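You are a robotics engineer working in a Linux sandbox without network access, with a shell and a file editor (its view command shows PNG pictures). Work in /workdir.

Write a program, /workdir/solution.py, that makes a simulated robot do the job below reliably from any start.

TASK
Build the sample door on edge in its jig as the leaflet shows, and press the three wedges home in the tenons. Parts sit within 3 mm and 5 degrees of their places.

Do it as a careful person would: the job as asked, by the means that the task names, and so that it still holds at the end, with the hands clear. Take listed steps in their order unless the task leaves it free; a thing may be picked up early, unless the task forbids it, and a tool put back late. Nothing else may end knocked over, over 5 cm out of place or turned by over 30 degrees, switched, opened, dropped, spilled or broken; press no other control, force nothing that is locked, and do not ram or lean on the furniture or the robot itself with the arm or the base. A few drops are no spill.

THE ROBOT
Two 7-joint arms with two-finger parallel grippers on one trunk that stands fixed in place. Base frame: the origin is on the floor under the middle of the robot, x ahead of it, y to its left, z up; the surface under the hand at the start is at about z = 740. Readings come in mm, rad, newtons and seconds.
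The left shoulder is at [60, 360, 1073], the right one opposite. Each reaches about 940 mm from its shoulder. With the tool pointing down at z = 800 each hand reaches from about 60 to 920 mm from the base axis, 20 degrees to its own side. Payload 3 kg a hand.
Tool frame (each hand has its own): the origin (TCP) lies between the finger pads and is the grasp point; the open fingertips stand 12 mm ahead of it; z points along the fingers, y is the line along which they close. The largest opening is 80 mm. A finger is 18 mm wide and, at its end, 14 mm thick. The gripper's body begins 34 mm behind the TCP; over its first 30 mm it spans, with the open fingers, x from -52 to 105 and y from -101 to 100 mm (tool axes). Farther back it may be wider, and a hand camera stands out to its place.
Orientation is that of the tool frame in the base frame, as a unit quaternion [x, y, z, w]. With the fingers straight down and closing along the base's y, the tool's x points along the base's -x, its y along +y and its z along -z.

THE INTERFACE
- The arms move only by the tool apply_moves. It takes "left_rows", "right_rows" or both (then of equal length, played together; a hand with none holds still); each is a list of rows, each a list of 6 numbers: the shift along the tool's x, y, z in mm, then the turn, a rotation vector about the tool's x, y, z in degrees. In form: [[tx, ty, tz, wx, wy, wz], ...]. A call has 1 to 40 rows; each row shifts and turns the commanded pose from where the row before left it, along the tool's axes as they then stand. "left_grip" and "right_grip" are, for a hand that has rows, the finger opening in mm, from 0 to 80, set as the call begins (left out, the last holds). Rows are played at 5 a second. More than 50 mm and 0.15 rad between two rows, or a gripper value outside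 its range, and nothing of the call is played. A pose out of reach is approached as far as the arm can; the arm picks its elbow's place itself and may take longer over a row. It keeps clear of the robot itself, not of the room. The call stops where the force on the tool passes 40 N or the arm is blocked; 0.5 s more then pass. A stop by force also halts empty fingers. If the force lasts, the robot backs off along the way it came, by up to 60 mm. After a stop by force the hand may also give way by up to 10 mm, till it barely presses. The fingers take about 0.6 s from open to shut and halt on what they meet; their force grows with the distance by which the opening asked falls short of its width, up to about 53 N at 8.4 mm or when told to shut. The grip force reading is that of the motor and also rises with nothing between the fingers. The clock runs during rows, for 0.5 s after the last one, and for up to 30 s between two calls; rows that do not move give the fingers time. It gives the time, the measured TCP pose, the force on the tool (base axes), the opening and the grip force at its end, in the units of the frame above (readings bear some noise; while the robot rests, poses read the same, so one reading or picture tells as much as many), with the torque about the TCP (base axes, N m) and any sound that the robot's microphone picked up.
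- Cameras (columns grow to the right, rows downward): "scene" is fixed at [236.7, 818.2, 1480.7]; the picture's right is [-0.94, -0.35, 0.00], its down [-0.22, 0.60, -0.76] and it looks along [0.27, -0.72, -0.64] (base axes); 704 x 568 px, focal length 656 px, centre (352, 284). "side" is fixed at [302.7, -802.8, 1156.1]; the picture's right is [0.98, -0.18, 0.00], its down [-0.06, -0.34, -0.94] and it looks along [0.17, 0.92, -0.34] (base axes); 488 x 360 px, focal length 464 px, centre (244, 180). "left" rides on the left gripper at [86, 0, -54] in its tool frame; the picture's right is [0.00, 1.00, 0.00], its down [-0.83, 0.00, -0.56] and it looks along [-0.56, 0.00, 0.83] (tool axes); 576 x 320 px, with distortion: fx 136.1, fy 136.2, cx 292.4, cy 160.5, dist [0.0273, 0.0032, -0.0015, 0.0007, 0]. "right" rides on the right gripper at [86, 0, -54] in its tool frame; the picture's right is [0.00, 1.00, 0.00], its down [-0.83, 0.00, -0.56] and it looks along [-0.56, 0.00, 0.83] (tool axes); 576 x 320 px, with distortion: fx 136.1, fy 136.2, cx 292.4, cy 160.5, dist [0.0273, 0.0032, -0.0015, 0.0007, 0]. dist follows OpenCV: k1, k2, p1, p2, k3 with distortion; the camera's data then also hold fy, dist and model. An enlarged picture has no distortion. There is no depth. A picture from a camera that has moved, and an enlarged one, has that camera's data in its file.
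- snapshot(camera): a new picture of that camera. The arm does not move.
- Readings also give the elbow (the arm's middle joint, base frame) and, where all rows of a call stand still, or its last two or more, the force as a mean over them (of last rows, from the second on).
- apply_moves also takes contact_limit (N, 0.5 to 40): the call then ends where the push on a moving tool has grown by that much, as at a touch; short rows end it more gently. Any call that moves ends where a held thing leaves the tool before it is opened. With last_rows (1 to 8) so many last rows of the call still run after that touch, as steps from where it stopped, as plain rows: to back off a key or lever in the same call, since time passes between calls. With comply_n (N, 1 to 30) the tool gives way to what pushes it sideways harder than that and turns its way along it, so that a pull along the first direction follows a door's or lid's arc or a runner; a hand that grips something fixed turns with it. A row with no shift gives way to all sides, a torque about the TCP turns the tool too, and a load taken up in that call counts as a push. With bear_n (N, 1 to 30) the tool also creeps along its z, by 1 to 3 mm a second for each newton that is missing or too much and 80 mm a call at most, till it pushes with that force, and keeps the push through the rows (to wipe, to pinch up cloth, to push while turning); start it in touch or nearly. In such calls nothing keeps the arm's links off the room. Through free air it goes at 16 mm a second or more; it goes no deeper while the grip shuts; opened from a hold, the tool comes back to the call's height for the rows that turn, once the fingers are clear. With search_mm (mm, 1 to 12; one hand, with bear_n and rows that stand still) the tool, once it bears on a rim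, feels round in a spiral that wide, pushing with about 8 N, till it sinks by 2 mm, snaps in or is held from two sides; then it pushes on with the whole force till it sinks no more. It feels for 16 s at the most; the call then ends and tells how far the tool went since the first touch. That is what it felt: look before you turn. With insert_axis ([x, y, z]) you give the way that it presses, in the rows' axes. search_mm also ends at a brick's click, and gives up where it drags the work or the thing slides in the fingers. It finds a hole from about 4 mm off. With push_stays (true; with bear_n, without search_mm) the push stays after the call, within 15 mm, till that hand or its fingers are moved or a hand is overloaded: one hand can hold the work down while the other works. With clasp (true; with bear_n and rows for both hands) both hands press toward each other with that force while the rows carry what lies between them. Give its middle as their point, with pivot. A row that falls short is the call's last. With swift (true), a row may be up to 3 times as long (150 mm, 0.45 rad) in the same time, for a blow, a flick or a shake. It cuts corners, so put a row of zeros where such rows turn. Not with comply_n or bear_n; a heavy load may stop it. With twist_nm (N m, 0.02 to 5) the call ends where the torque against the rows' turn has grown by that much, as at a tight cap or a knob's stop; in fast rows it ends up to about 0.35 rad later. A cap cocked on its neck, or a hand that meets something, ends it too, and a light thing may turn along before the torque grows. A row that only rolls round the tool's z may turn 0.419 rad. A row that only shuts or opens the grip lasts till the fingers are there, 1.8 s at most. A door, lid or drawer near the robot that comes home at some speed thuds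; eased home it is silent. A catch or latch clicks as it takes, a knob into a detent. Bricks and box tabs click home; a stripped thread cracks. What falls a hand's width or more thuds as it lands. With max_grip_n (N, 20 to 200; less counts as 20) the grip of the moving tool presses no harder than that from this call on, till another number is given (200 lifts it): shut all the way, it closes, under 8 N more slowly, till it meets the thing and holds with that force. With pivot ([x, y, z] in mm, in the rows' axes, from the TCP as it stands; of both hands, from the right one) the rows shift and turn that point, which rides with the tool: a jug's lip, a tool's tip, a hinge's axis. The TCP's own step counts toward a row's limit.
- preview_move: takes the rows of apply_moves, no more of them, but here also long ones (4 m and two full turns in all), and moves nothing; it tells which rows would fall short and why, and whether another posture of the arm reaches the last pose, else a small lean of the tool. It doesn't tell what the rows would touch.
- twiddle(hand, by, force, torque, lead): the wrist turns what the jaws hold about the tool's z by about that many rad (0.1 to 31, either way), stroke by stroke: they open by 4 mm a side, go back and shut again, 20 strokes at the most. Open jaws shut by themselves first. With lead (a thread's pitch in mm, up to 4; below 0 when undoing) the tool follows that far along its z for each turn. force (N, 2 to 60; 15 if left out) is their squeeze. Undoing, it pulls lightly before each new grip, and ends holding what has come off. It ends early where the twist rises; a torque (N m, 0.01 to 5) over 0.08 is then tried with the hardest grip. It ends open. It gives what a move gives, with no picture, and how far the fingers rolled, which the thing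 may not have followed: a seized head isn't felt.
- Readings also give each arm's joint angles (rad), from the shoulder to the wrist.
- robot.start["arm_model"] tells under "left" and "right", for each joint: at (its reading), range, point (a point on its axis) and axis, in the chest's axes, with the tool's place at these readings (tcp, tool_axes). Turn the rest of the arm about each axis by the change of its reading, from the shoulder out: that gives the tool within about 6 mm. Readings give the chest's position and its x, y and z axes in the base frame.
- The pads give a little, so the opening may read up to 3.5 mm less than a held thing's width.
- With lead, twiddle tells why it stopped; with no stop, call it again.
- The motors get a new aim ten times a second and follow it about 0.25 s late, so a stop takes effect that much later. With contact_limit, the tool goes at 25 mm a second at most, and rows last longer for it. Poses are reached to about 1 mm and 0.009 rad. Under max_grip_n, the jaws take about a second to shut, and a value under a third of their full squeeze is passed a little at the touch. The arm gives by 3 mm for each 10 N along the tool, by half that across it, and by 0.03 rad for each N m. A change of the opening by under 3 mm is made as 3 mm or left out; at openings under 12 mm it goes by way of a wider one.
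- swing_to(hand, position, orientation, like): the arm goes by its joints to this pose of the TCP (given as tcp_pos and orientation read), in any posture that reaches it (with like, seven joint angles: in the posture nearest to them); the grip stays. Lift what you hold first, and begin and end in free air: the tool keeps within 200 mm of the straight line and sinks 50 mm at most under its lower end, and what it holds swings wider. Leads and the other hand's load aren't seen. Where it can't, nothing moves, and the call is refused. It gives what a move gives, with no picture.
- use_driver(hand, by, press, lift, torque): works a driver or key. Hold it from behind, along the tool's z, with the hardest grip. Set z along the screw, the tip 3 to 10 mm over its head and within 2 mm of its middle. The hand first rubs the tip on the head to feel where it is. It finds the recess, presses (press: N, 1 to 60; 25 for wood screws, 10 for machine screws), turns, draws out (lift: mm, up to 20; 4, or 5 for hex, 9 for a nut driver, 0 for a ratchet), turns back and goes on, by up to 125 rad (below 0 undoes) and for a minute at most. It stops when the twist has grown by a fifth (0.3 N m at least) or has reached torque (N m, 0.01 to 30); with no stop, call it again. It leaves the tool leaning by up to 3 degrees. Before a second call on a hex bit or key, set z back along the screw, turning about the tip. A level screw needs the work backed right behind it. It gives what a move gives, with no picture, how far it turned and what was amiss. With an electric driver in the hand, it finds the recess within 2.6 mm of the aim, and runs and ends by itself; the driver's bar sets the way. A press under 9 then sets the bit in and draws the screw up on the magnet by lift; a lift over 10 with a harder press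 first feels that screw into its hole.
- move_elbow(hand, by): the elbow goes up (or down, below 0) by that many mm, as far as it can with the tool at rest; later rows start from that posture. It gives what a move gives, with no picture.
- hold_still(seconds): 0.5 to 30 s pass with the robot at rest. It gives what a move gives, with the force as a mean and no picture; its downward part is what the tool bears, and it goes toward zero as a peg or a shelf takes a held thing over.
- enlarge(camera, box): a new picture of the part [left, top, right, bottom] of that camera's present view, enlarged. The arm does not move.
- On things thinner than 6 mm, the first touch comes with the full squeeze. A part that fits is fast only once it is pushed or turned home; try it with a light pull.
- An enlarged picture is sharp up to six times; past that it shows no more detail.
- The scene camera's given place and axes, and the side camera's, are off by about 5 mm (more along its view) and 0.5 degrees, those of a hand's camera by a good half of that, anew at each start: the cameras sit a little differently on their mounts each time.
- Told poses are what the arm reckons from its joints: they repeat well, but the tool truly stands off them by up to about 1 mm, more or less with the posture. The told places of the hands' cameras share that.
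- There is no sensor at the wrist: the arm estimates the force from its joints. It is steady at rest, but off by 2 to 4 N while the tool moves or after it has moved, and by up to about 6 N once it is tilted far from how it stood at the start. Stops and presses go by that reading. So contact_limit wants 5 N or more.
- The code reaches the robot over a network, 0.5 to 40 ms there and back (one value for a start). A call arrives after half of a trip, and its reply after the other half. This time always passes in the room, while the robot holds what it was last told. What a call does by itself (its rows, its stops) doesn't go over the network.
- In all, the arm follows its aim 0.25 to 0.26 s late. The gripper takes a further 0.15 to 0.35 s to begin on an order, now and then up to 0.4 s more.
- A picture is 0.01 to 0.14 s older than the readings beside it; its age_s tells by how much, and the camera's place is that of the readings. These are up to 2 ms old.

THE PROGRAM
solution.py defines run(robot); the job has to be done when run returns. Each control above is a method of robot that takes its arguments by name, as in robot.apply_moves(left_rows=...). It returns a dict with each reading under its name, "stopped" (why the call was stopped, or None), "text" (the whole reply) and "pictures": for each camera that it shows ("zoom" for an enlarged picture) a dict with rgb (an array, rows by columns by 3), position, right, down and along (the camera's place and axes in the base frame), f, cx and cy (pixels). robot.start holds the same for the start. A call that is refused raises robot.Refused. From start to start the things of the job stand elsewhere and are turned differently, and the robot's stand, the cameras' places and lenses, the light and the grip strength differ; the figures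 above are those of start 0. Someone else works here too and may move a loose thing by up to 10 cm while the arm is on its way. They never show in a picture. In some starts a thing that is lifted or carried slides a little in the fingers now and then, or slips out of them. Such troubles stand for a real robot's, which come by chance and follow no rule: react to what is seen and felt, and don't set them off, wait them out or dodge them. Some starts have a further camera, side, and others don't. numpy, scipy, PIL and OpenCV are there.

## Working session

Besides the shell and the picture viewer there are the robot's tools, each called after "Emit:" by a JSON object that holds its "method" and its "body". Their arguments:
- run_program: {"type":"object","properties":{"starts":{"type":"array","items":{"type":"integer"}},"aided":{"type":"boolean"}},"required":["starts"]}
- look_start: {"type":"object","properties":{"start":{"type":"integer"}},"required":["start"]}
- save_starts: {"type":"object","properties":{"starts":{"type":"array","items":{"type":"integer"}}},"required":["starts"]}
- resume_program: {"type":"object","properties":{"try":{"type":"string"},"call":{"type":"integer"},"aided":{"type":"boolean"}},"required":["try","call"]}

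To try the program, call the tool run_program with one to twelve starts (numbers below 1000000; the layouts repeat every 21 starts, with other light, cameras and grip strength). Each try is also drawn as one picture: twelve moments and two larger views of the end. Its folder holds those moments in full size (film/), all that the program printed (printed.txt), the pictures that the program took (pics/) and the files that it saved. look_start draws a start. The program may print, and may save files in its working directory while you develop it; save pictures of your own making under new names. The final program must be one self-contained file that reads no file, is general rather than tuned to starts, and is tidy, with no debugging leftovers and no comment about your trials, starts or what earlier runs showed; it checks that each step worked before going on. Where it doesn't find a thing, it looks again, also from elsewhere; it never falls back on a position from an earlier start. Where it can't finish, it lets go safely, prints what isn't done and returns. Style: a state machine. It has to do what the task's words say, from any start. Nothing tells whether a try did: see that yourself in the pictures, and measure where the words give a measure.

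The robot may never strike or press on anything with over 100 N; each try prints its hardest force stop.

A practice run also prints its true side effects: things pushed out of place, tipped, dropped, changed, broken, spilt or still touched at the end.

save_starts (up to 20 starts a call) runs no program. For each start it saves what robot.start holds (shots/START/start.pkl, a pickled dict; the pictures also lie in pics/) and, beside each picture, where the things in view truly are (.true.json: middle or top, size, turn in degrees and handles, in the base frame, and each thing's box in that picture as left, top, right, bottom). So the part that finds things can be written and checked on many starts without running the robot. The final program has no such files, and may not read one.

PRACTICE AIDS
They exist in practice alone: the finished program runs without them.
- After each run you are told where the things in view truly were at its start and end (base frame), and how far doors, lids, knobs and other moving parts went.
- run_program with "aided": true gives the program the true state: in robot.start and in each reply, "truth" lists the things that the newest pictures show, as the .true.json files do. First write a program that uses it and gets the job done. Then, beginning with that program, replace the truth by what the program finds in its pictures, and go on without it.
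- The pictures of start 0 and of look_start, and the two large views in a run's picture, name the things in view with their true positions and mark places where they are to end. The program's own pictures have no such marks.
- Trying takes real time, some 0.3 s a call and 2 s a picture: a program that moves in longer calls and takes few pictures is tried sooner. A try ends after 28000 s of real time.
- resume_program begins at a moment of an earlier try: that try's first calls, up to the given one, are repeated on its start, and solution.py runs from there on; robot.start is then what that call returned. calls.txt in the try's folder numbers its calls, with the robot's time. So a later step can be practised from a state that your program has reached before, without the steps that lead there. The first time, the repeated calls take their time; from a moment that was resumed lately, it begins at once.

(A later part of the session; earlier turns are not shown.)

```bash
cd /workdir; cat src/40_* src/50_*
```

```text
# ---------------------------------------------------------------- arms

DOWN = frame(np.diag([-1.0, 1.0, -1.0]))
READY = np.array([0.0, 0.0, 0.0, 2.1, 0.0, 1.0, 0.0])


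class Trouble(Exception):
    """A step did not go as planned."""


class Lost(Trouble):
    """A thing is not where it was thought to be."""


def rotation_errors(wanted, actual):
    return Rotation.from_matrix(wanted @ actual.transpose(0, 2, 1)).as_rotvec()


class Arm:
    """One arm: its kinematics, its latest readings and what it holds."""

    def __init__(self, name, start):
        self.name, self.side = name, 1 if name == "left" else -1
        model = start["arm_model"][name]
        chest = frame(np.transpose(start["chest axes"]), start["chest position"])
        self.zero, (self.low, self.high) = np.array(model["at"]), np.transpose(model["range"])
        self.pivots, self.axes = moved(chest, model["point"]), unit(model["axis"]) @ chest[:3, :3].T
        self.tool_zero = chest @ frame(Rotation.from_matrix(np.transpose(model["tool_axes"])).as_matrix(),
                                       model["tcp"])
        self.read(start)
        picture = start["pictures"][name]
        axes = Rotation.from_matrix(np.column_stack([picture["right"], picture["down"], picture["along"]]))
        self.mount = inverse(frame(self.tool_zero[:3, :3], self.tool[:3, 3])) @ frame(
            axes.as_matrix(), picture["position"])
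        self.camera = Camera(name, picture)
        self.rest = shift(300, 450 * self.side, BENCH_HEIGHT + 390) @ DOWN
        self.rest_joints = self.postures(self.rest)[0]
        self.held, self.grip = None, None       # the held thing and its pose in the tool frame

    def read(self, reply):
        self.tool = frame(Rotation.from_quat(reply[self.name + "_orientation"]).as_matrix(),
                          reply[self.name + "_tcp_pos"])
        self.joints = np.array(reply[self.name + "_joint angles"])
        self.opening = reply[self.name + "_gripper_width"]
        self.force = np.array(reply[self.name + "_ft_force"])

    def forward(self, joints):
        """For rows of joint angles: tool poses, and each joint's pivot and axis."""
        joints = np.atleast_2d(joints)
        axes, place = np.eye(3)[None], np.zeros((1, 3))
        pivots, directions = np.empty((2, len(joints), 7, 3))
        for i, (pivot, axis) in enumerate(zip(self.pivots, self.axes)):
            pivots[:, i], directions[:, i] = axes @ pivot + place, axes @ axis
            angle, cross = (joints[:, i] - self.zero[i])[:, None, None], np.cross(np.eye(3), axis)
            axes = axes @ (np.eye(3) + np.sin(angle) * cross + (1 - np.cos(angle)) * (cross @ cross))
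            place = pivots[:, i] - axes @ pivot
        tools = np.tile(np.eye(4), (len(joints), 1, 1))
        tools[:, :3, :3], tools[:, :3, 3] = axes @ self.tool_zero[:3, :3], axes @ self.tool_zero[:3, 3] + place
        return tools, pivots, directions

    def solve(self, tools, joints, rounds=25):
        """Joint angles for the tool poses, from the given ones on, and which poses were reached."""
        tools = np.reshape(tools, (-1, 4, 4))
        joints = np.array(np.broadcast_to(joints, (len(tools), 7)))
        for count in range(rounds + 1):
            now, pivots, axes = self.forward(joints)
            error = np.hstack([(tools[:, :3, 3] - now[:, :3, 3]) / 300,
                               rotation_errors(tools[:, :3, :3], now[:, :3, :3])])
            size = np.linalg.norm(error, axis=1, keepdims=True)
            if count == rounds:
                return joints, size[:, 0] < 0.004
            rates = np.concatenate([np.cross(axes, now[:, None, :3, 3] - pivots) / 300, axes], axis=2)
            ease = (READY - joints) * (0.15, 0, 0.15, 0, 0.05, 0, 0) * (count < rounds - 4)
            rest = error * np.minimum(1, 0.6 / np.maximum(size, 1e-9)) - (ease[:, None] @ rates)[:, 0]
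            square = rates.transpose(0, 2, 1) @ rates + 0.004 * np.eye(6)
            joints = np.clip(joints + ease + (rates @ np.linalg.solve(square, rest[..., None]))[..., 0],
                             self.low, self.high)

    def postures(self, tools):
        """An easy posture for each tool pose and its strain, which is infinite out of reach."""
        tools = np.reshape(tools, (-1, 4, 4))
        seeds = np.tile(READY, (len(tools), 1))
        wrist = tools[:, :3, 3] - 200 * tools[:, :3, 2] - self.pivots[0]
        seeds[:, 0] = np.arctan2(wrist[:, 1], wrist[:, 0]) * np.sign(self.axes[0, 2])
        now, _, axes = self.forward(seeds)
        spin = Rotation.from_matrix(tools[:, :3, :3] @ now[:, :3, :3].transpose(0, 2, 1)).as_quat()
        roll = 2 * np.arctan2((spin[:, :3] * axes[:, 6]).sum(1), spin[:, 3])
        middle = (self.low[6] + self.high[6]) / 2
        seeds[:, 6] = np.clip((roll - middle + np.pi) % (2 * np.pi) - np.pi + middle, self.low[6], self.high[6])
        joints, reached = self.solve(tools, seeds)
        return joints, np.where(reached, self.strain(joints), np.inf)

    def reach_costs(self, tools, costs, obstacles):
        """The costs with the strain of each pose added; infinite out of reach or where a link is blocked."""
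        costs, free = np.array(costs, float), np.flatnonzero(np.isfinite(costs))
        if len(free):
            joints, strain = self.postures(tools[free])
            costs[free] += np.where(least_gaps(self.link_boxes(joints)[:, 1:], obstacles) > 5, strain, np.inf)
        return costs

    def strain(self, joints):
        """Grows as joints near their ends or the elbow nears the stretch."""
        room = np.minimum(joints - self.low, self.high - joints)
        room[:, 3] = np.minimum(room[:, 3], joints[:, 3] - 0.55)
        cost = (np.maximum(0.5 - room, 0) ** 2).sum(1) * 12 + 0.15 * joints[:, 4] ** 2
        return np.where(room.min(1) > 0.1, cost, np.inf)

    def link_boxes(self, joints):
        """For rows of joint angles, boxes round the upper arm, the forearm and the wrist."""
        shoulder, elbow, wrist = self.forward(joints)[1][:, [0, 3, 4]].transpose(1, 0, 2)
        along = unit(wrist - elbow)
        return np.stack([rod_box(shoulder, elbow, 70), rod_box(elbow - 60 * along, wrist - 150 * along, 70),
                         rod_box(wrist - 150 * along, wrist + 55 * along, 72)], 1)

    def boxes(self, tool=None, joints=None):
        """Boxes round the whole arm, as it stands or in the given posture."""
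        tool, joints = (self.tool, self.joints) if tool is None else (tool, joints)
        return np.vstack([moved_boxes(tool, hand_boxes(self.opening)), self.link_boxes(joints)[0], self.base_box()])

    def base_box(self):
        return rod_box(self.pivots[0] - 340 * Z, self.pivots[0] + 70 * Z, 95)

    def gaps(self, tools, obstacles, opening=None, load=None, joints=None):
        """For each tool pose, the least gap from the obstacles to the hand, its load and (with joints) the links."""
        tools = np.reshape(tools, (-1, 4, 4))
        sets = [moved_boxes(tools, hand_boxes(self.opening if opening is None else opening))]
        if load is not None:
            sets.append(moved_boxes(tools, load))
        if joints is not None:
            sets.append(self.link_boxes(joints)[:, 1:])
        return least_gaps(np.concatenate(sets, 1), obstacles)

    def load(self):
        return None if self.held is None else self.held.boxes(self.grip)

    def route(self, goal, obstacles):
        """Tool poses that lead to the goal posture clear of the obstacles, or None."""
        ends = np.array([self.joints, goal])
        tools = self.forward(ends)[0]
        needed = min(15.0, 0.85 * self.gaps(tools, obstacles, None, self.load(), ends).min())
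        needed = min(needed, needed / 0.7)
        top = tools[:, 2, 3].max()
        vias = [[]]
        for height in (0, 50, 110, 180):
            for back in (0, 80, 160):
                lifted = [shift(-back, 0, top + height - tool[2, 3]) @ tool for tool in tools]
                joints, reached = self.solve(lifted, ends)
                vias += [[joints[i] for i in pick] for pick in ((0,), (1,), (0, 1)) if reached[list(pick)].all()]
        chance = np.random.default_rng(0)
        vias += [list(ends + chance.normal(0, spread, (2, 7))) for spread in np.linspace(0.15, 0.5, 80)]
        for via in vias:
            stops = np.clip([self.joints, *via, goal], self.low, self.high)
            joints = np.vstack([np.linspace(a, b, 2 + int(self.travel(a, b) / 12))[1:]
                                for a, b in zip(stops, stops[1:])])
            path = self.forward(joints)[0]
            if all(self.gaps(path[k::3], obstacles, None, self.load(), joints[k::3]).min() >= needed
                   for k in range(min(3, len(path)))):
                return path
        return None

    def travel(self, a, b):
        """Roughly how far the hand's corners move between two postures."""
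        tools = self.forward(np.linspace(a, b, 5))[0]
        return sum(max(d, 3.5 * angle) for d, angle in map(apart, tools, tools[1:]))


# ---------------------------------------------------------------- finding things

def plane_pixels(view, origin, step):
    """The homography from a level grid, columns along x and rows along y, to the picture."""
    back = inverse(view.pose)
    local = np.column_stack([back[:3, 0] * step, back[:3, 1] * step, moved(back, origin)])
    return np.array([[view.f, 0, view.centre[0]], [0, view.f, view.centre[1]], [0, 0, 1]]) @ local


def on_plane(view, image, origin, step, size, free):
    """A one-channel image as it falls on a level grid; 0 outside the picture and beyond its free depths."""
    warp = plane_pixels(view, origin, step)
    depth = np.add.outer(np.arange(size[1], dtype=np.float32) * np.float32(warp[2, 1]) + np.float32(warp[2, 2]),
                         np.arange(size[0], dtype=np.float32) * np.float32(warp[2, 0]))
    image, free = (cv2.warpPerspective(each, warp, size, flags=cv2.INTER_NEAREST | cv2.WARP_INVERSE_MAP)
                   for each in (image, free))
    return image * ((depth > 25) & (depth < free))


def depths(view, boxes, coarse=4):
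    """For each pixel, the depth at which the boxes begin."""
    size = view.size // coarse
    pixels = (np.stack(np.meshgrid(*map(np.arange, size)), -1).reshape(-1, 2) + 0.5) * coarse - 0.5
    rays = view.rays(pixels)
    depth = np.minimum(rays_into_boxes(view.pose[:3, 3], rays, boxes), 1e4) * (rays @ view.pose[:3, 2])
    depth = cv2.erode(depth.reshape(size[::-1]).astype(np.float32), np.ones((3, 3)))
    return cv2.resize(depth, tuple(view.size), interpolation=cv2.INTER_NEAREST)


def colour_share(views, colour, origin, step, size):
    """For each cell of a level grid, the share of the views that show the colour."""
    has, seen = np.zeros((2, size[1], size[0]), np.float32)
    for view in views:
        state = on_plane(view, view.mask(colour) + 1, origin, step, size, depths(view, view.blockers))
        has += state == 3
        seen += state > 0
    return has / np.maximum(seen, 1)


def find_bench(views):
    """The bench's frame, from the pattern of grey fixtures on its green top, and how well it matches."""
    origin, step, size, half = np.array([-300.0, -1200.0, BENCH_HEIGHT + 18]), 5.0, (360, 480), 115
    grey = colour_share(views, "grey", origin, step, size) - colour_share(views, "green", origin, step, size)
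    best = (-np.inf, None)
    for yaw in np.arange(-40, 41, 2):
        pattern = np.zeros((2 * half + 1,) * 2, np.float32)
        patches = [(block(-200, 120, -430, 460, 0, 0), -1)] + [
            (moved(pose, SHAPES[name].corners), 2) for name, pose in FIXTURES.items()]
        for corners, value in patches:
            cells = np.rint(moved(turn(Z, yaw), corners)[:, :2] / step + half).astype(np.int32)
            cv2.fillConvexPoly(pattern, cv2.convexHull(cells), value)
        match = cv2.filter2D(grey, -1, pattern / np.abs(pattern).sum(), borderType=cv2.BORDER_CONSTANT)
        _, score, _, (i, j) = cv2.minMaxLoc(match)
        if score > best[0]:
            best = score, shift(origin[0] + i * step, origin[1] + j * step, BENCH_HEIGHT) @ turn(Z, yaw)
    return best[1], best[0]


def posed_points(poses, points):
    return points.astype(np.float32) @ poses[:, :3, :3].transpose(0, 2, 1) + poses[:, None, :3, 3]


def climb(score, poses, spread, keep, rounds=24):
    """Improve poses by random twists of a shrinking spread, dropping the worst.  Returns the best first."""
    chance, poses = np.random.default_rng(0), np.array(poses, np.float32)
    values = score(poses)
    for count, scale in zip(np.geomspace(min(len(poses), 12 * keep), keep, rounds), np.geomspace(1, 0.12, rounds)):
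        order = np.argsort(-values)[:int(count)]
        poses, values = poses[order], values[order]
        twists = chance.normal(0, scale * spread, (len(poses) * 8, 6)) * (chance.random((len(poses) * 8, 6)) < 0.5)
        steps = np.tile(np.eye(4, dtype=np.float32), (len(twists), 1, 1))
        steps[:, :3, :3], steps[:, :3, 3] = Rotation.from_rotvec(twists[:, 3:]).as_matrix(), twists[:, :3]
        trials = poses[:, None] @ steps.reshape(-1, 8, 4, 4)
        tried = score(trials.reshape(-1, 4, 4)).reshape(-1, 8)
        better = tried.max(1) > values
        poses[better], values[better] = trials[better, tried.argmax(1)[better]], tried.max(1)[better]
    order = np.argsort(-values)
    return poses[order].astype(float), values[order]


def find_leaflet(views, bench):
    """The leaflet's pose, from its white sheet against the green top, and how well it matches."""
    across = np.linspace(-200, 200, 11)
    groups = [([(0.57 * z, y, z) for y in across for z in (5, 14)], "white"),
              ([(0.57 * z, y, z) for y in across for z in (40, 80, 140)], "white"),
              ([(x, y, 0) for y in across for x in (-5, -20)], "green")]
    for side, (y, colour) in itertools.product((-1, 1), ((203, "white"), (217, "green"))):
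        groups.append(([(0.57 * z, side * y, z) for z in (0, 8, 16, 25, 40, 60)], colour))

    def score(poses):
        total = 0
        for points, colour in groups:
            points = posed_points(poses, np.array(points))
            votes = {"white": 0.5, "green": 0.5}
            for view in views:
                pixels, depth = view.project(points)
                for name in votes:
                    votes[name] += (view.holds(pixels, depth) & (view.coloured(name, pixels) == 1)).sum(1)
            total += np.log(0.1 + votes[colour] / sum(votes.values())) / len(groups)
        return np.exp(total) - 0.1

    seeds = [bench @ shift(x, y) @ turn(Z, yaw) for x, y, yaw
             in itertools.product(range(60, 260, 15), range(-200, 201, 20), range(-18, 19, 6))]
    poses, values = climb(score, seeds, np.array([8, 15, 0, 0, 0, 0.05]), 4, 12)
    return poses[0], values[0]


class Hull:
    """The room over the bench that looks like one colour from all sides and that no known thing explains."""

    STEP, HEIGHT = 3.5, 180.0

    def __init__(self, views, colour, area, known):
        self.views, self.low = views, area.min(0)
        size = np.ceil(np.r_[(area.max(0) - self.low)[:2], self.HEIGHT] / self.STEP).astype(int)
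        self.low[2] += self.STEP / 2
        self.against, has = np.zeros((2, *size[::-1]), np.uint8)
        boxes = [thing.boxes() for thing in known]
        for view in views:
            free, state = depths(view, np.vstack([view.blockers, *boxes])), view.mask(colour) + 1
            for k in range(size[2]):
                plane = self.low + k * self.STEP * Z, self.STEP, tuple(size[:2])
                seen = on_plane(view, state, *plane, free)
                has[k] += seen == 3
                self.against[k] += seen == 1
        self.cells = np.nonzero((has >= 2) & (self.against <= (has >= 4)))
        self.points = self.low + np.column_stack(self.cells[::-1]) * self.STEP
        self.votes = np.zeros((len(views), len(self.points)), bool)
        for view, votes in zip(views, self.votes):
            pixels, depth = view.project(self.points)
            votes[:] = view.holds(pixels, depth) & (view.coloured(colour, pixels) == 1)
        self.solid = np.zeros(self.against.shape, bool)
        self.fresh, self.field = None, None
        self.explain([thing for thing in known if thing.shape.colour == colour], known)

    def explain(self, things, solids):
        """Give the pixels that show these things no more say, and keep the search out of the solids."""
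        for view, votes in zip(self.views, self.votes):
            if things and votes.any():
                boxes, eye = grown(np.vstack([thing.boxes() for thing in things]), 1.5), view.pose[:3, 3]
                votes[votes] = np.isinf(rays_into_boxes(eye, unit(self.points[votes] - eye), boxes))
        for box in (box for thing in solids for box in thing.boxes()):
            axes = box[6:].reshape(3, 3)
            reach = np.abs(axes) @ box[3:6]
            low, high = (np.clip((box[:3] + side * reach - self.low) / self.STEP + 0.5, 0, self.solid.shape[::-1])
                         .astype(int) for side in (-1, 1))
            window = tuple(slice(a, b) for a, b in zip(low[::-1], high[::-1]))
            places = self.low + np.moveaxis(np.mgrid[window][::-1], 0, -1) * self.STEP
            self.solid[window] |= (np.abs((places - box[:3]) @ axes) < box[3:6] - 1).all(-1)
        self.fresh = np.minimum(self.votes.sum(0), 4) / 4 * ~self.solid[self.cells]
        field = np.zeros(self.solid.shape, np.float32)
        field[self.cells] = self.fresh
        field -= np.where(self.solid, 1, 0.4 * np.minimum(self.against, 2))
        self.field = np.pad(ndimage.gaussian_filter(field, 0.6), 1, constant_values=-0.8)

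    def values(self, poses, points):
        cells = (posed_points(poses, points) - self.low.astype(np.float32)) / self.STEP + 1.5
        i, j, k = np.moveaxis(np.clip(cells.astype(int), 0, np.array(self.field.shape[::-1]) - 1), -1, 0)
        return self.field[k, j, i]

    def guesses(self, shape, count):
        """Up to so many different poses in which the shape fills the hull well."""
        chance, size = np.random.default_rng(0), shape.high - shape.low
        weights = self.fresh ** 2
        if weights.sum() < 5:
            return []
        a, b = self.points[chance.choice(len(weights), (2, 300000), p=weights / weights.sum())]
        length = np.linalg.norm(b - a, axis=1)
        pairs = np.flatnonzero((length > 0.4 * size.max()) & (length < size.max())
                               & (np.abs(b - a)[:, 2] < 0.9 * length))[:6000]
        if not len(pairs):
            return []
        along = unit(b - a)[pairs]
        side = unit(np.cross(Z, along))
        side = np.where(chance.random((len(pairs), 1)) < 0.5, side, np.cross(along, side))
        seeds = np.tile(np.eye(4), (len(pairs), 1, 1))
        seeds[:, :3, :3] = np.roll(np.stack([along, side, np.cross(along, side)], -1), size.argmax(), -1)
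        seeds[:, :3, 3] = (a + b)[pairs] / 2
        spread = np.r_[size / 25 + 2, np.where(size == size.max(), 0.3, 14 / size.max())]
        inner, shell = shape.lattice(-2.5), shape.lattice(7.0)
        shell = shell[shape.outside(shell) > 6]
        poses, values = climb(lambda trials: self.values(trials, inner).mean(1)
                              - 0.7 * np.maximum(self.values(trials, shell), 0).mean(1), seeds, spread, 40)
        found = []
        for pose, value in zip(poses, values):
            if value > max(0.05, 0.5 * values[0]) and all(apart(pose, other)[0] > 15 for other in found):
                found.append(pose)
        return found[:count]


def showing(views, thing):
    """The views that hold a good part of the thing."""
    points = moved(thing.pose, thing.shape.points[::4])
    return [view for view in views if view.holds(*view.project(points)).mean() > 0.15]


def place_exactly(views, thing, others, reaches=(5.0, 1.5), spread=FREE):
    """Fit one thing.  Returns the support of each of its visible edge points."""
    return supports(fit(showing(views, thing), [thing], {thing: (thing.pose, spread)}, others, reaches)[0], thing)


def coloured_share(views, thing, others):
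    """How much of the thing's visible surface has its colour, and from how many points that is told."""
    points, votes = moved(thing.pose, thing.shape.lattice(-2.5)), []
    for view in views:
        pixels, depth = view.project(points)
        inside, eye = view.holds(pixels, depth, 2), view.pose[:3, 3]
        if inside.any():
            rays = unit(points[inside] - eye)
            way = thing.cast(eye, rays)
            hit = np.isfinite(way)
            if hit.any():
                clear = view.unhidden(eye + rays[hit] * way[hit, None], others)
                votes += list(view.coloured(thing.shape.colour, pixels[inside][hit][clear]))
    return np.mean(votes) if votes else 0.0, len(votes)


def quality(support):
    return support.sum() / (len(support) + 15)


def look_for(views, thing, poses, others, spread=NEARLY):
    """Fit the thing's outline from each of the poses on.

    Returns how well edges and colour bear out the best fit, and its pose.
    """
    def attempt(pose):
        seen = Thing(thing.name, thing.shape.outline, pose)
        value = quality(place_exactly(views, seen, others, (6.0, 3.0, 1.2), spread))
        value *= coloured_share(views, Thing(thing.name, thing.shape, seen.pose), others)[0]
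        return value - apart(seen.pose, poses[0])[0] / 350, seen.pose

    return max(map(attempt, poses), key=first)


def evidence(support):
    """Edges that are there speak for a guess, missing ones against it."""
    return (support - 0.35).sum()


def variants(names, pose):
    """The things of these kinds, each way round, whose bodies have the same outline in that pose."""
    middle = shift(*SHAPES[names[0]].boxes[0, :3])
    return [Thing(name, SHAPES[name], pose @ middle @ flip @ inverse(middle))
            for name in names for flip in SHAPES[name].flips]


def pick_out(hull, names, known):
    """The best thing of one of these like-sized kinds in the hull, and how well it is borne out."""
    shape = SHAPES[names[0]]
    long = (shape.high - shape.low).argmax()
    best = (None, 0.0)
    for guess in hull.guesses(shape, 5):
        others = [thing for thing in known if box_gaps(thing.boxes(), moved_boxes(guess, shape.boxes)).min() < 60]
        level = np.degrees(np.arctan2(guess[2, long - 1], guess[2, long - 2]))
        trials = [Thing(names[0], shape, guess @ turn(np.eye(3)[long], level + roll)) for roll in range(0, 180, 30)]
        rough = max(trials, key=lambda thing: quality(place_exactly(hull.views, thing, others, (7.0, 4.0, 2.0))))
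        fits = [(thing, place_exactly(hull.views, thing, others, (3.0, 1.5))) for thing in variants(names, rough.pose)]
        thing, support = max(fits, key=lambda pair: evidence(pair[1]) * (1 + 0.08 * pair[0].pose[2, 2]))
        value = quality(support) * np.clip(0.6 + hull.values(thing.pose[None], shape.lattice(-2.5)).mean(), 0, 1)
        if value > best[1]:
            best = thing, value
        if value > 0.66:
            break
    return best


def in_fingers(views, thing, tool, others):
    """The pose of a held thing that may have slid, and how well it is borne out.

    Edges that run across the picture are few but tell most about a slide, so they count once more.
    """
    grip = inverse(tool) @ thing.pose

    def attempt(x, z, angle, spread):
        seen = Thing(thing.name, thing.shape.outline, tool @ shift(x, 0, z) @ turn(Y, angle) @ grip)
        spread = np.abs(np.kron(np.eye(2), grip[:3, :3].T)) @ spread
        tracks = fit(views, [seen], {seen: (seen.pose, spread)}, others, (4.0, 2.0, 1.0))[0]
        across = np.concatenate([np.abs(track.normal[:, 1]) > 0.7 for track in tracks] + [np.zeros(0, bool)])
        support = supports(tracks, seen)
        value = 0.7 * support.sum() / (len(support) + 3) + 0.3 * support[across].sum() / (across.sum() + 3)
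        return value - sum(apart(tool, seen.pose @ inverse(grip))) / 350, seen.pose

    best = attempt(0, 0, 0, FIRM)
    for enough, step, turns in ((1.0, 5, range(-10, 11, 5)), (0.5, 9, range(-32, 33, 8))):
        if best[0] < enough:
            slides = itertools.product(range(-2 * step, 3 * step, step), range(-step, 3 * step, step), turns)
            value, pose = max((attempt(*slide, SLID) for slide in slides), key=first)
            best = max(best, (value - 0.015, pose), key=first)
    return best


def levelled(pose):
    """The pose with its most upright axis set exactly upright, if it nearly is."""
    axis = pose[:3, np.abs(pose[2, :3]).argmax()]
    swing = np.cross(axis * np.sign(axis[2]), Z)
    return frame(rotation(swing) @ pose[:3, :3], pose[:3, 3]) if np.linalg.norm(swing) < 0.2 else pose


def groove_darkness(views, rail, side):
    """How much darker than its lips the middle of one narrow side of a rail looks, as a log ratio."""
    seen = Thing("lock rail", SHAPES["lock rail"], rail.pose)
    value = quality(place_exactly(views, seen, (), (6.0, 3.0, 1.2), np.array([3, 3, 3, 0.02, 0.02, 0.02])))
    ratios = []
    for view, z in itertools.product(views, range(-62, 45, 3)):
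        points = moved(seen.pose, [(18 * side, y, z) for y in (-8, 8, -3.3, 0, 3.3)])
        pixels, depth = view.project(points)
        if view.holds(pixels, depth, 2).all() and view.unhidden(points, ()).all():
            light = np.log([cv2.getRectSubPix(view.rgb, (3, 3), tuple(pixel)).mean() + 3 for pixel in pixels])
            ratios.append(light[:2].min() - np.sort(light[2:])[:2].mean())
    note(f"groove side {side} q {value:.2f} n {len(ratios)} dark {np.percentile(ratios, (20, 50, 80)) if ratios else 0}", views=views, things=[seen])
    if value < 0.3 or len(ratios) < 6:
        raise Trouble("the rail's side cannot be made out")
    return np.median(ratios)


def in_slots(views, poses, names, known):
    """The things of these kinds that stand in the slots of a rack."""
    trials, found = [Thing(names[0], SHAPES[names[0]], pose) for pose in poses], []
    top = trials[0].shape.lattice(-2.5)
    for trial in trials:
        points, votes = moved(trial.pose, top[top[:, 2] > 0]), {name: [] for name in names}
        for view in views:
            pixels, depth = view.project(points)
            seen = view.holds(pixels, depth)
            if seen.any():
                seen &= view.unhidden(points, [other for other in trials + known if other is not trial])
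                for name in names:
                    votes[name] += list(view.coloured(SHAPES[name].colour, pixels[seen]))
        share, name = max((sum(votes[name]) / (len(votes[name]) + 2), name) for name in names)
        note(f"slot {name} {share:.2f}")
        if share > 0.45:
            found.append(Thing(name, SHAPES[name], trial.pose))
    for thing in found:
        place_exactly(views, thing, found + known, (3.0, 1.2), np.array([0.7, 0.7, 0.5, 0.02, 0.01, 0.01]))
    return found
```

```bash
cd /workdir; cat src/55_* src/60_*
```

```text
# ---------------------------------------------------------------- grasps

# Where the fingers may pinch each family of parts: closing axis, width, places.
STILE_SITES = [(x, 0, 0) for x in (0, -20, 20, -45, 45, -70, 70, -95, 95, -115, 115, -148, 148)]
RAIL_SITES, TENON_SITES = [(0, 0, z) for z in (-57, -35, -10, 15, 38)], [(0, 0, 61), (0, 0, -80)]
SITES = {"stile": [(Y, 22, STILE_SITES + [(x, 0, 9) for x, _, _ in STILE_SITES]), (Z, 36, STILE_SITES)],
         "rail": [(X, 36, RAIL_SITES), (Y, 22, RAIL_SITES), (Y, 9, TENON_SITES), (X, 22, TENON_SITES)],
         "board": [(Y, 9, [(x, 0, z) for x in (0, -8, 8, -16, 16, -24, 24, -40, 40) for z in (-13, 13)]),
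                   (Z, 43.4, [(x, 0, 0) for x in (0, -20, 20, -40, 40)])],
         "wedge": [(Y, 8.6, [(0, 0, z) for z in (13, 8, 0, -11)]), (X, 13.9, [(0, 0, 11)])]}
PAD = np.array([(x, 0, z) for x in np.linspace(-7.5, 7.5, 5) for z in np.linspace(-3.5, 10.5, 5)])
PAD_MIDDLE = 3.5


def along_z(poses, distance):
    return offset(poses, poses[..., :3, 2] * distance)


class Grasps:
    """Tool poses in a part's frame before and after the fingers shut, widths, and costs for weak holds.

    The two poses differ where the hand comes rolled, so that the fingers turn the part to lie flat on them.
    """

    def __init__(self, poses, holds, widths, costs):
        self.poses, self.holds, self.widths, self.costs = poses, holds, widths, costs

    def __getitem__(self, index):
        return Grasps(self.poses[index], self.holds[index], self.widths[index], self.costs[index])


def pad_shares(shape, poses, axis, width):
    """How much of the worse pad lies on the part."""
    points, closing = posed_points(poses, PAD), poses[:, None, :3, 1]
    shares = []
    for side in (1, -1):
        way = (side * width / 2 - points @ axis) / (closing @ axis)
        inside = shape.outside((points + way[..., None] * closing).reshape(-1, 3)) < 0
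        shares.append(inside.reshape(len(poses), -1).mean(1))
    return np.min(shares, axis=0)


@functools.cache
def grasps_of(name, rolls=(0,)):
    shape, sets = SHAPES[name], []
    for (axis, width, places), roll in itertools.product(SITES[family(name)], rolls):
        across = np.roll(axis, 1)
        turns = np.array([frame(np.column_stack([np.cross(side * axis, across), side * axis, across])) @ turn(Y, angle)
                          @ shift(z=-PAD_MIDDLE - back) for side in (1, -1) for angle in range(0, 360, 15)
                          for back in ((0, 3.5, 7) if roll == 0 else (0, 2, 4, 6, 8))])
        holds, poses = (np.vstack([shift(*place) @ turn(shape.length_axis, angle) @ turns for place in places])
                        for angle in (0, roll))
        share = pad_shares(shape, poses, axis, width - (6.0 if name == "wedge" else 2.0))
        boxes = moved_boxes(holds, hand_boxes(width + 6))
        good = ((share > 0.23) & (least_gaps(boxes[:, :len(FINGERS)], shape.boxes) > 0.9)
                & (least_gaps(boxes[:, len(FINGERS):], shape.boxes) > 4))
        lever = np.linalg.norm(holds[:, :3, 3], axis=1) * (0.016 if family(name) == "stile" else 0.006)
        costs = lever ** 2 + 2.5 * (1 - share) ** 2 + abs(roll) / 10
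        sets.append((poses[good], holds[good], np.full(good.sum(), width + 0.3 * abs(roll)), costs[good]))
    return Grasps(*map(np.concatenate, zip(*sets)))


def way_in(tools):
    """Unit vectors along which the open hand comes to a grasp: along its fingers and from above."""
    closing = tools[..., :3, 1]
    return unit(unit(closing * closing[..., 2:] - Z) + tools[..., :3, 2])


def free_grasps(pose, grasps, obstacles):
    """For each grasp of a part that lies in that pose: its cost, infinite if blocked, and the opening to come with."""
    tools = pose @ grasps.poses
    costs, openings = np.full(len(tools), np.inf), np.zeros(len(tools))
    left = np.flatnonzero(tools[:, 2, 2] < -0.1)
    for play, need, cost in ((13, 4, 0), (7, 3, 0.5), (3.5, 1.5, 1.5), (1.2, 0.4, 4)):
        opening = np.minimum(grasps.widths[left] + 2 * play, 80)
        boxes = moved_boxes(tools[left], hand_boxes(opening))
        body = least_gaps(boxes[:, len(FINGERS):], obstacles, 15)
        fingers = least_gaps(boxes[:, :len(FINGERS)], obstacles, 5)
        free = (body > 3) & (fingers > min(need, 1.5))
        for back in (15, 35, 60):
            before = offset(tools[left[free]], -back * way_in(tools[left[free]]))
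            free[free] = least_gaps(moved_boxes(before, hand_boxes(opening[free])), obstacles, 5) > need
        costs[left[free]] = (cost + 0.1 * (15 - body) + 0.1 * (5 - fingers))[free]
        openings[left[free]] = opening[free]
        left = left[~free & (body > 3)]
    return costs + grasps.costs + 1.5 * (1 + tools[:, 2, 2]), openings

# ---------------------------------------------------------------- the robot in its workplace

STATIONS = ({"left": (((-230, 90, 330), (-30, 40)), ((80, 380, 310), (60, 200)), ((-200, 430, 330), (-20, 330))),
             "right": (((-20, -40, 350), (20, -20)), ((60, -300, 320), (20, -60)), ((-220, -330, 330), (-60, -200)))},
            {"left": (((90, 100, 340), (60, 0)), ((-60, 280, 330), (0, 300)), ((160, 450, 340), (150, 330))),
             "right": (((-250, -120, 330), (-80, 0)), ((110, -150, 350), (70, -60)), ((-40, -430, 330), (0, -300)))})


class Cell:
    """The robot, the things round it and the plain means to move and look among them."""

    def __init__(self, robot):
        self.robot, self.sounds = robot, ""
        self.arms = [Arm(name, robot.start) for name in ("left", "right")]
        self.bench, self.things = None, []

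    def other(self, arm):
        return self.arms[arm is self.arms[0]]

    def take(self, reply):
        self.sounds += str(reply.get("heard", ""))
        for arm in self.arms:
            arm.read(reply)
            if arm.held:
                arm.held.pose = arm.tool @ arm.grip
        return reply["stopped"]

    def room(self, skip=()):
        """Boxes round the furniture and round all things but the skipped and the held ones."""
        if self.bench is None:
            return np.array([as_box(block(0, 1500, -1500, 1500, 0, BENCH_HEIGHT + 60))])
        held = [arm.held for arm in self.arms]
        return np.vstack([moved_boxes(self.bench, SURROUNDINGS)]
                         + [thing.boxes() for thing in self.things if thing not in skip and thing not in held])

    def room_for(self, arm, skip=()):
        """What the arm has to keep clear of once the other one rests."""
        other = self.other(arm)
        resting = grown(other.boxes(raised(other.rest, -50), other.rest_joints), 20)
        return np.vstack([self.room(skip), resting, arm.base_box()])

    def obstacles(self, arm, skip=()):
        other = self.other(arm)
        load = [other.held.boxes()] if other.held and other.held not in (*skip, arm.held) else []
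        return np.vstack([self.room(skip), other.boxes(), arm.base_box(), *load])

    # -- moving

    @staticmethod
    def rows(poses):
        twists = [to_twist(inverse(a) @ b) for a, b in zip(poses, poses[1:])]
        return [[*map(float, twist[:3]), *map(float, np.degrees(twist[3:]))] for twist in twists]

    def follow(self, arm, poses, **options):
        """Take the tool through the poses.  Returns why it stopped, or None."""
        rows = self.rows([arm.tool, *poses])
        for k in range(0, len(rows), 40):
            stopped = self.take(self.robot.apply_moves(**{arm.name + "_rows": rows[k:k + 40]}, **options))
            for holder in self.arms:
                if holder.held and (holder.opening < 3 or holder is arm and "left the tool" in str(stopped)):
                    thing, holder.held = holder.held, None
                    raise Lost(f"the {thing.name} has left the fingers")
            if stopped:
                return stopped
        return None

    def straight(self, arm, tool, step=20.0, **options):
        return self.follow(arm, between(arm.tool, tool, step, step / 4), **options)

    def set_grip(self, arm, opening, **options):
        return self.follow(arm, [arm.tool], **{arm.name + "_grip": float(opening)}, **options)

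    def try_travel(self, arm, tool):
        """Go round all obstacles to a pose in free air.  False if the hand does not get there."""
        joints, strain = arm.postures(tool)
        if not np.isfinite(strain[0]):
            return False
        path, other = arm.route(joints[0], self.obstacles(arm)), self.other(arm)
        if path is None and not other.held and arm.route(joints[0], self.room_for(arm)) is not None:
            path = arm.route(joints[0], self.obstacles(arm)) if self.park(other) else None
        if path is None:
            note(f"no way for {arm.name}")
            return False
        poses = [arm.tool]
        for pose, following in zip(path, path[1:]):
            distance, angle = apart(poses[-1], following)
            if distance > (30 if arm.held else 42) or angle > 7.5 or len(poses) == 1:
                poses += between(poses[-1], pose, 45, 8)
        stopped = self.follow(arm, poses[1:] + between(poses[-1], tool, 15, 4))
        if stopped:
            raise Trouble(f"the {arm.name} hand was stopped on its way: {stopped}")
        distance, angle = apart(arm.tool, tool)
        note(f"travel {arm.name} left {distance:.1f} {angle:.1f} joints {arm.joints} planned {joints[0]}", quiet=distance < 8 and angle < 3)
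        if distance > 8 or angle > 3:
            return False
        sunk = -np.diff(arm.forward([joints[0], arm.joints])[1][:, 3, 2])[0]
        if sunk > 20:
            self.take(self.robot.move_elbow(hand=arm.name, by=float(sunk)))
            note(f"elbow {arm.name} up {sunk:.0f} joints {arm.joints} planned {joints[0]}", quiet=True)
        if distance > 1.5 or angle > 0.6:
            self.straight(arm, tool)
        return True

    def travel(self, arm, tool):
        if not self.try_travel(arm, tool):
            raise Trouble(f"the {arm.name} hand does not get to its next place")

    def park(self, arm):
        """Send an arm to its resting place.  False if it is there already."""
        if apart(arm.tool, arm.rest)[0] < 10:
            return False
        self.travel(arm, arm.rest)
        return True

    # -- looking

    def shoot(self, arm, points, fineness, most=4):
        """Enlarged pictures that cover the points at about that many mm a pixel."""
        camera = arm.camera
        local = moved(inverse(arm.tool @ arm.mount @ camera.pose), points)
        pixels = camera.pixels(local)
        inside = (local[:, 2] > 25) & (pixels > 0).all(1) & (pixels < camera.size * (1, 0.9)).all(1)
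        if not inside.any():
            return []
        pixels, depth = pixels[inside], np.median(local[inside, 2])
        low, high = pixels.min(0) - 4, pixels.max(0) + 4
        zoom = np.clip(depth / camera.lens[0, 0] / fineness, 1, 6)
        while True:
            counts = np.ceil((high - low) * zoom / camera.size - 0.02).astype(int)
            cells = np.unique(((pixels - low) / (high - low) * counts).astype(int), axis=0)
            if len(cells) <= most:
                break
            zoom *= 0.93
        half = camera.size / np.clip((camera.size * counts / (high - low)).min(), 1, 6) / 2
        blockers = np.vstack([moved_boxes(arm.tool, hand_boxes(arm.opening - 1.5)), self.other(arm).boxes()])
        blockers = np.delete(blockers, [11, 12], 0)     # the camera itself and its stalk
        station, views = Posed(), []
        for cell in cells:
            middle = np.clip(low + (cell + 0.5) * (high - low) / counts, half, camera.size - half)
            box = np.rint([*(middle - half), *(middle + half)]).astype(int).tolist()
            picture = self.robot.enlarge(camera=arm.name, box=box)["pictures"]["zoom"]
            views.append(View(picture, arm.tool @ arm.mount, camera, station, blockers))
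        return views

    def viewpoints(self, arm, target, eyes):
        """Tool poses with the camera at one of the eyes and the target well in its picture, and their costs."""
        turns = np.array([(turn(Z, yaw) @ turn(Y, pitch) @ turn(X, roll) @ DOWN)[:3, :3] for yaw, pitch, roll
                          in itertools.product(range(0, 360, 20), (-30, -15, 0, 15, 30), (-20, 0, 20))])
        tools, costs = [], []
        for eye, cost in eyes:
            sight = (target - eye) @ (turns @ arm.mount[:3, :3])
            across, down = (sight[:, :2] / np.maximum(sight[:, 2:], 1)).T
            for i in np.flatnonzero((np.abs(across) < 0.7) & (down > -0.7) & (down < 0.05)):
                tools.append(frame(turns[i], eye - turns[i] @ arm.mount[:3, 3]))
                costs.append(cost + across[i] ** 2 + 2 * (down[i] + 0.3) ** 2 + 2 * (1 + turns[i, 2, 2]))
        return np.array(tools).reshape(-1, 4, 4), np.array(costs)

    def aim(self, arm, target, eyes, wanted=None):
        """Bring the camera to the best of the eyes, [(place, cost)], from which it sees the wanted points."""
        tools, costs = self.viewpoints(arm, target, eyes)
        if not len(tools):
            return False
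        joints, strain = arm.postures(tools)
        costs = costs + strain + 0.25 * np.abs(joints - arm.joints).max(1)
        obstacles, hiding, ranked = self.obstacles(arm), self.other(arm).boxes(), []
        for i in np.argsort(costs)[:400]:
            if not np.isfinite(costs[i]) or len(ranked) > 2 and costs[i] > min(ranked)[0]:
                break
            if arm.gaps(tools[i], obstacles, None, arm.load(), joints[i])[0] > 22:
                hidden = 0.0
                if wanted is not None:
                    eye = (tools[i] @ arm.mount)[:3, 3]
                    boxes = np.vstack([hiding, moved_boxes(tools[i], hand_boxes(arm.opening)[:7])])
                    hidden = np.mean(rays_into_boxes(eye, unit(wanted - eye), boxes)
                                     < np.linalg.norm(wanted - eye, axis=1) - 3)
                ranked.append((costs[i] + 4 * hidden, i))
        return any(self.try_travel(arm, tools[i]) for _, i in sorted(ranked)[:3])

    def thing(self, name):
        return next(thing for thing in self.things if thing.name == name)

    def all_but(self, thing):
        return [other for other in self.things if other is not thing]

    def area_points(self, area=WORK_AREA):
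        low, high = area.min(0), area.max(0)
        return moved(self.bench, [(x, y, 15) for x in np.arange(low[0], high[0], 30)
                                  for y in np.arange(low[1], high[1], 30)])

    def first_look(self):
        """Find the bench, its fixtures and the leaflet from high above."""
        ground = np.array([(x, y, BENCH_HEIGHT) for x in range(250, 1151, 50) for y in range(-650, 651, 50)])
        for arm in self.arms:
            self.straight(arm, raised(arm.tool, max(0, BENCH_HEIGHT + 400 - arm.tool[2, 3])), 35)
        views = []
        for x, y in ((470, 230), (560, 380), (380, 330)):
            for arm in self.arms:
                self.travel(arm, shift(x, y * arm.side, BENCH_HEIGHT + 400) @ turn(Y, -15) @ DOWN)
            for arm in self.arms:
                new = self.shoot(arm, ground, 1.8, 4)
                arm.camera.balance([view.rgb for view in new])
                views += new
            bench, match = find_bench(views)
            leaflet, leaflet_match = find_leaflet(views, bench)
            note(f"bench {match:.2f} {bench[:3, 3].round()} leaflet {leaflet_match:.2f} {leaflet[:3, 3].round()}")
            if match > 0.4 and leaflet_match > 0.7:
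                self.bench = bench
                self.things = [Thing(name, SHAPES[name], bench @ pose) for name, pose in FIXTURES.items()]
                self.things.append(Thing("leaflet", SHAPES["leaflet"], leaflet))
                return views
        raise Trouble("the jig was not found")

    def survey(self, stations):
        """Pictures of the whole work area from each arm's stations, given as eye and target on the bench."""
        views, area = [], self.area_points()
        for arm in self.arms:
            self.park(self.other(arm))
            for eye, target in stations[arm.name]:
                eye, target = moved(self.bench, [eye, (*target, 0)])
                eyes = [(eye + (dx, 0, dz), (abs(dx) + dz) / 100) for dx in (0, -70, 70, -140) for dz in (0, 70)]
                if self.aim(arm, target, eyes):
                    near = np.linalg.norm((area - (eye + target) / 2)[:, :2], axis=1) < 430
                    views += self.shoot(arm, area[near], 1.0, 4)
        return views

    def calibrate(self, views):
        """Fit the fixtures, the leaflet and the cameras' mounts to the views."""
        priors = {thing: (thing.pose, np.array([6, 6, 2, 0.002, 0.002, 0.02])) for thing in self.things}
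        priors.update({arm.camera: (np.eye(4), MOUNT_ERROR) for arm in self.arms})
        fit(views, self.things, {**priors, **station_priors(views)}, (), (9.0, 4.0, 1.5))
        self.bench = self.thing("jig").pose @ inverse(FIXTURES["jig"])

    def close_look(self, arm, things, middle, radius, fineness=0.3, most=3):
        """Pictures of as much of the things as lies within the radius of the middle."""
        points = np.vstack([moved(thing.pose, thing.shape.points) for thing in things])
        return self.shoot(arm, points[np.linalg.norm(points - middle, axis=1) < radius], fineness, most)

    def arm_error(self, views, references):
        """Maps true poses to the poses that the arm tells where it took the views."""
        view = views[0]
        fit(views, references, {view.station: (np.eye(4), 2 * ARM_ERROR)}, self.things, (4.0, 2.0, 1.0))
        error = view.told @ view.camera.pose @ inverse(view.pose)
        view.station.pose = np.eye(4)
        return error
```

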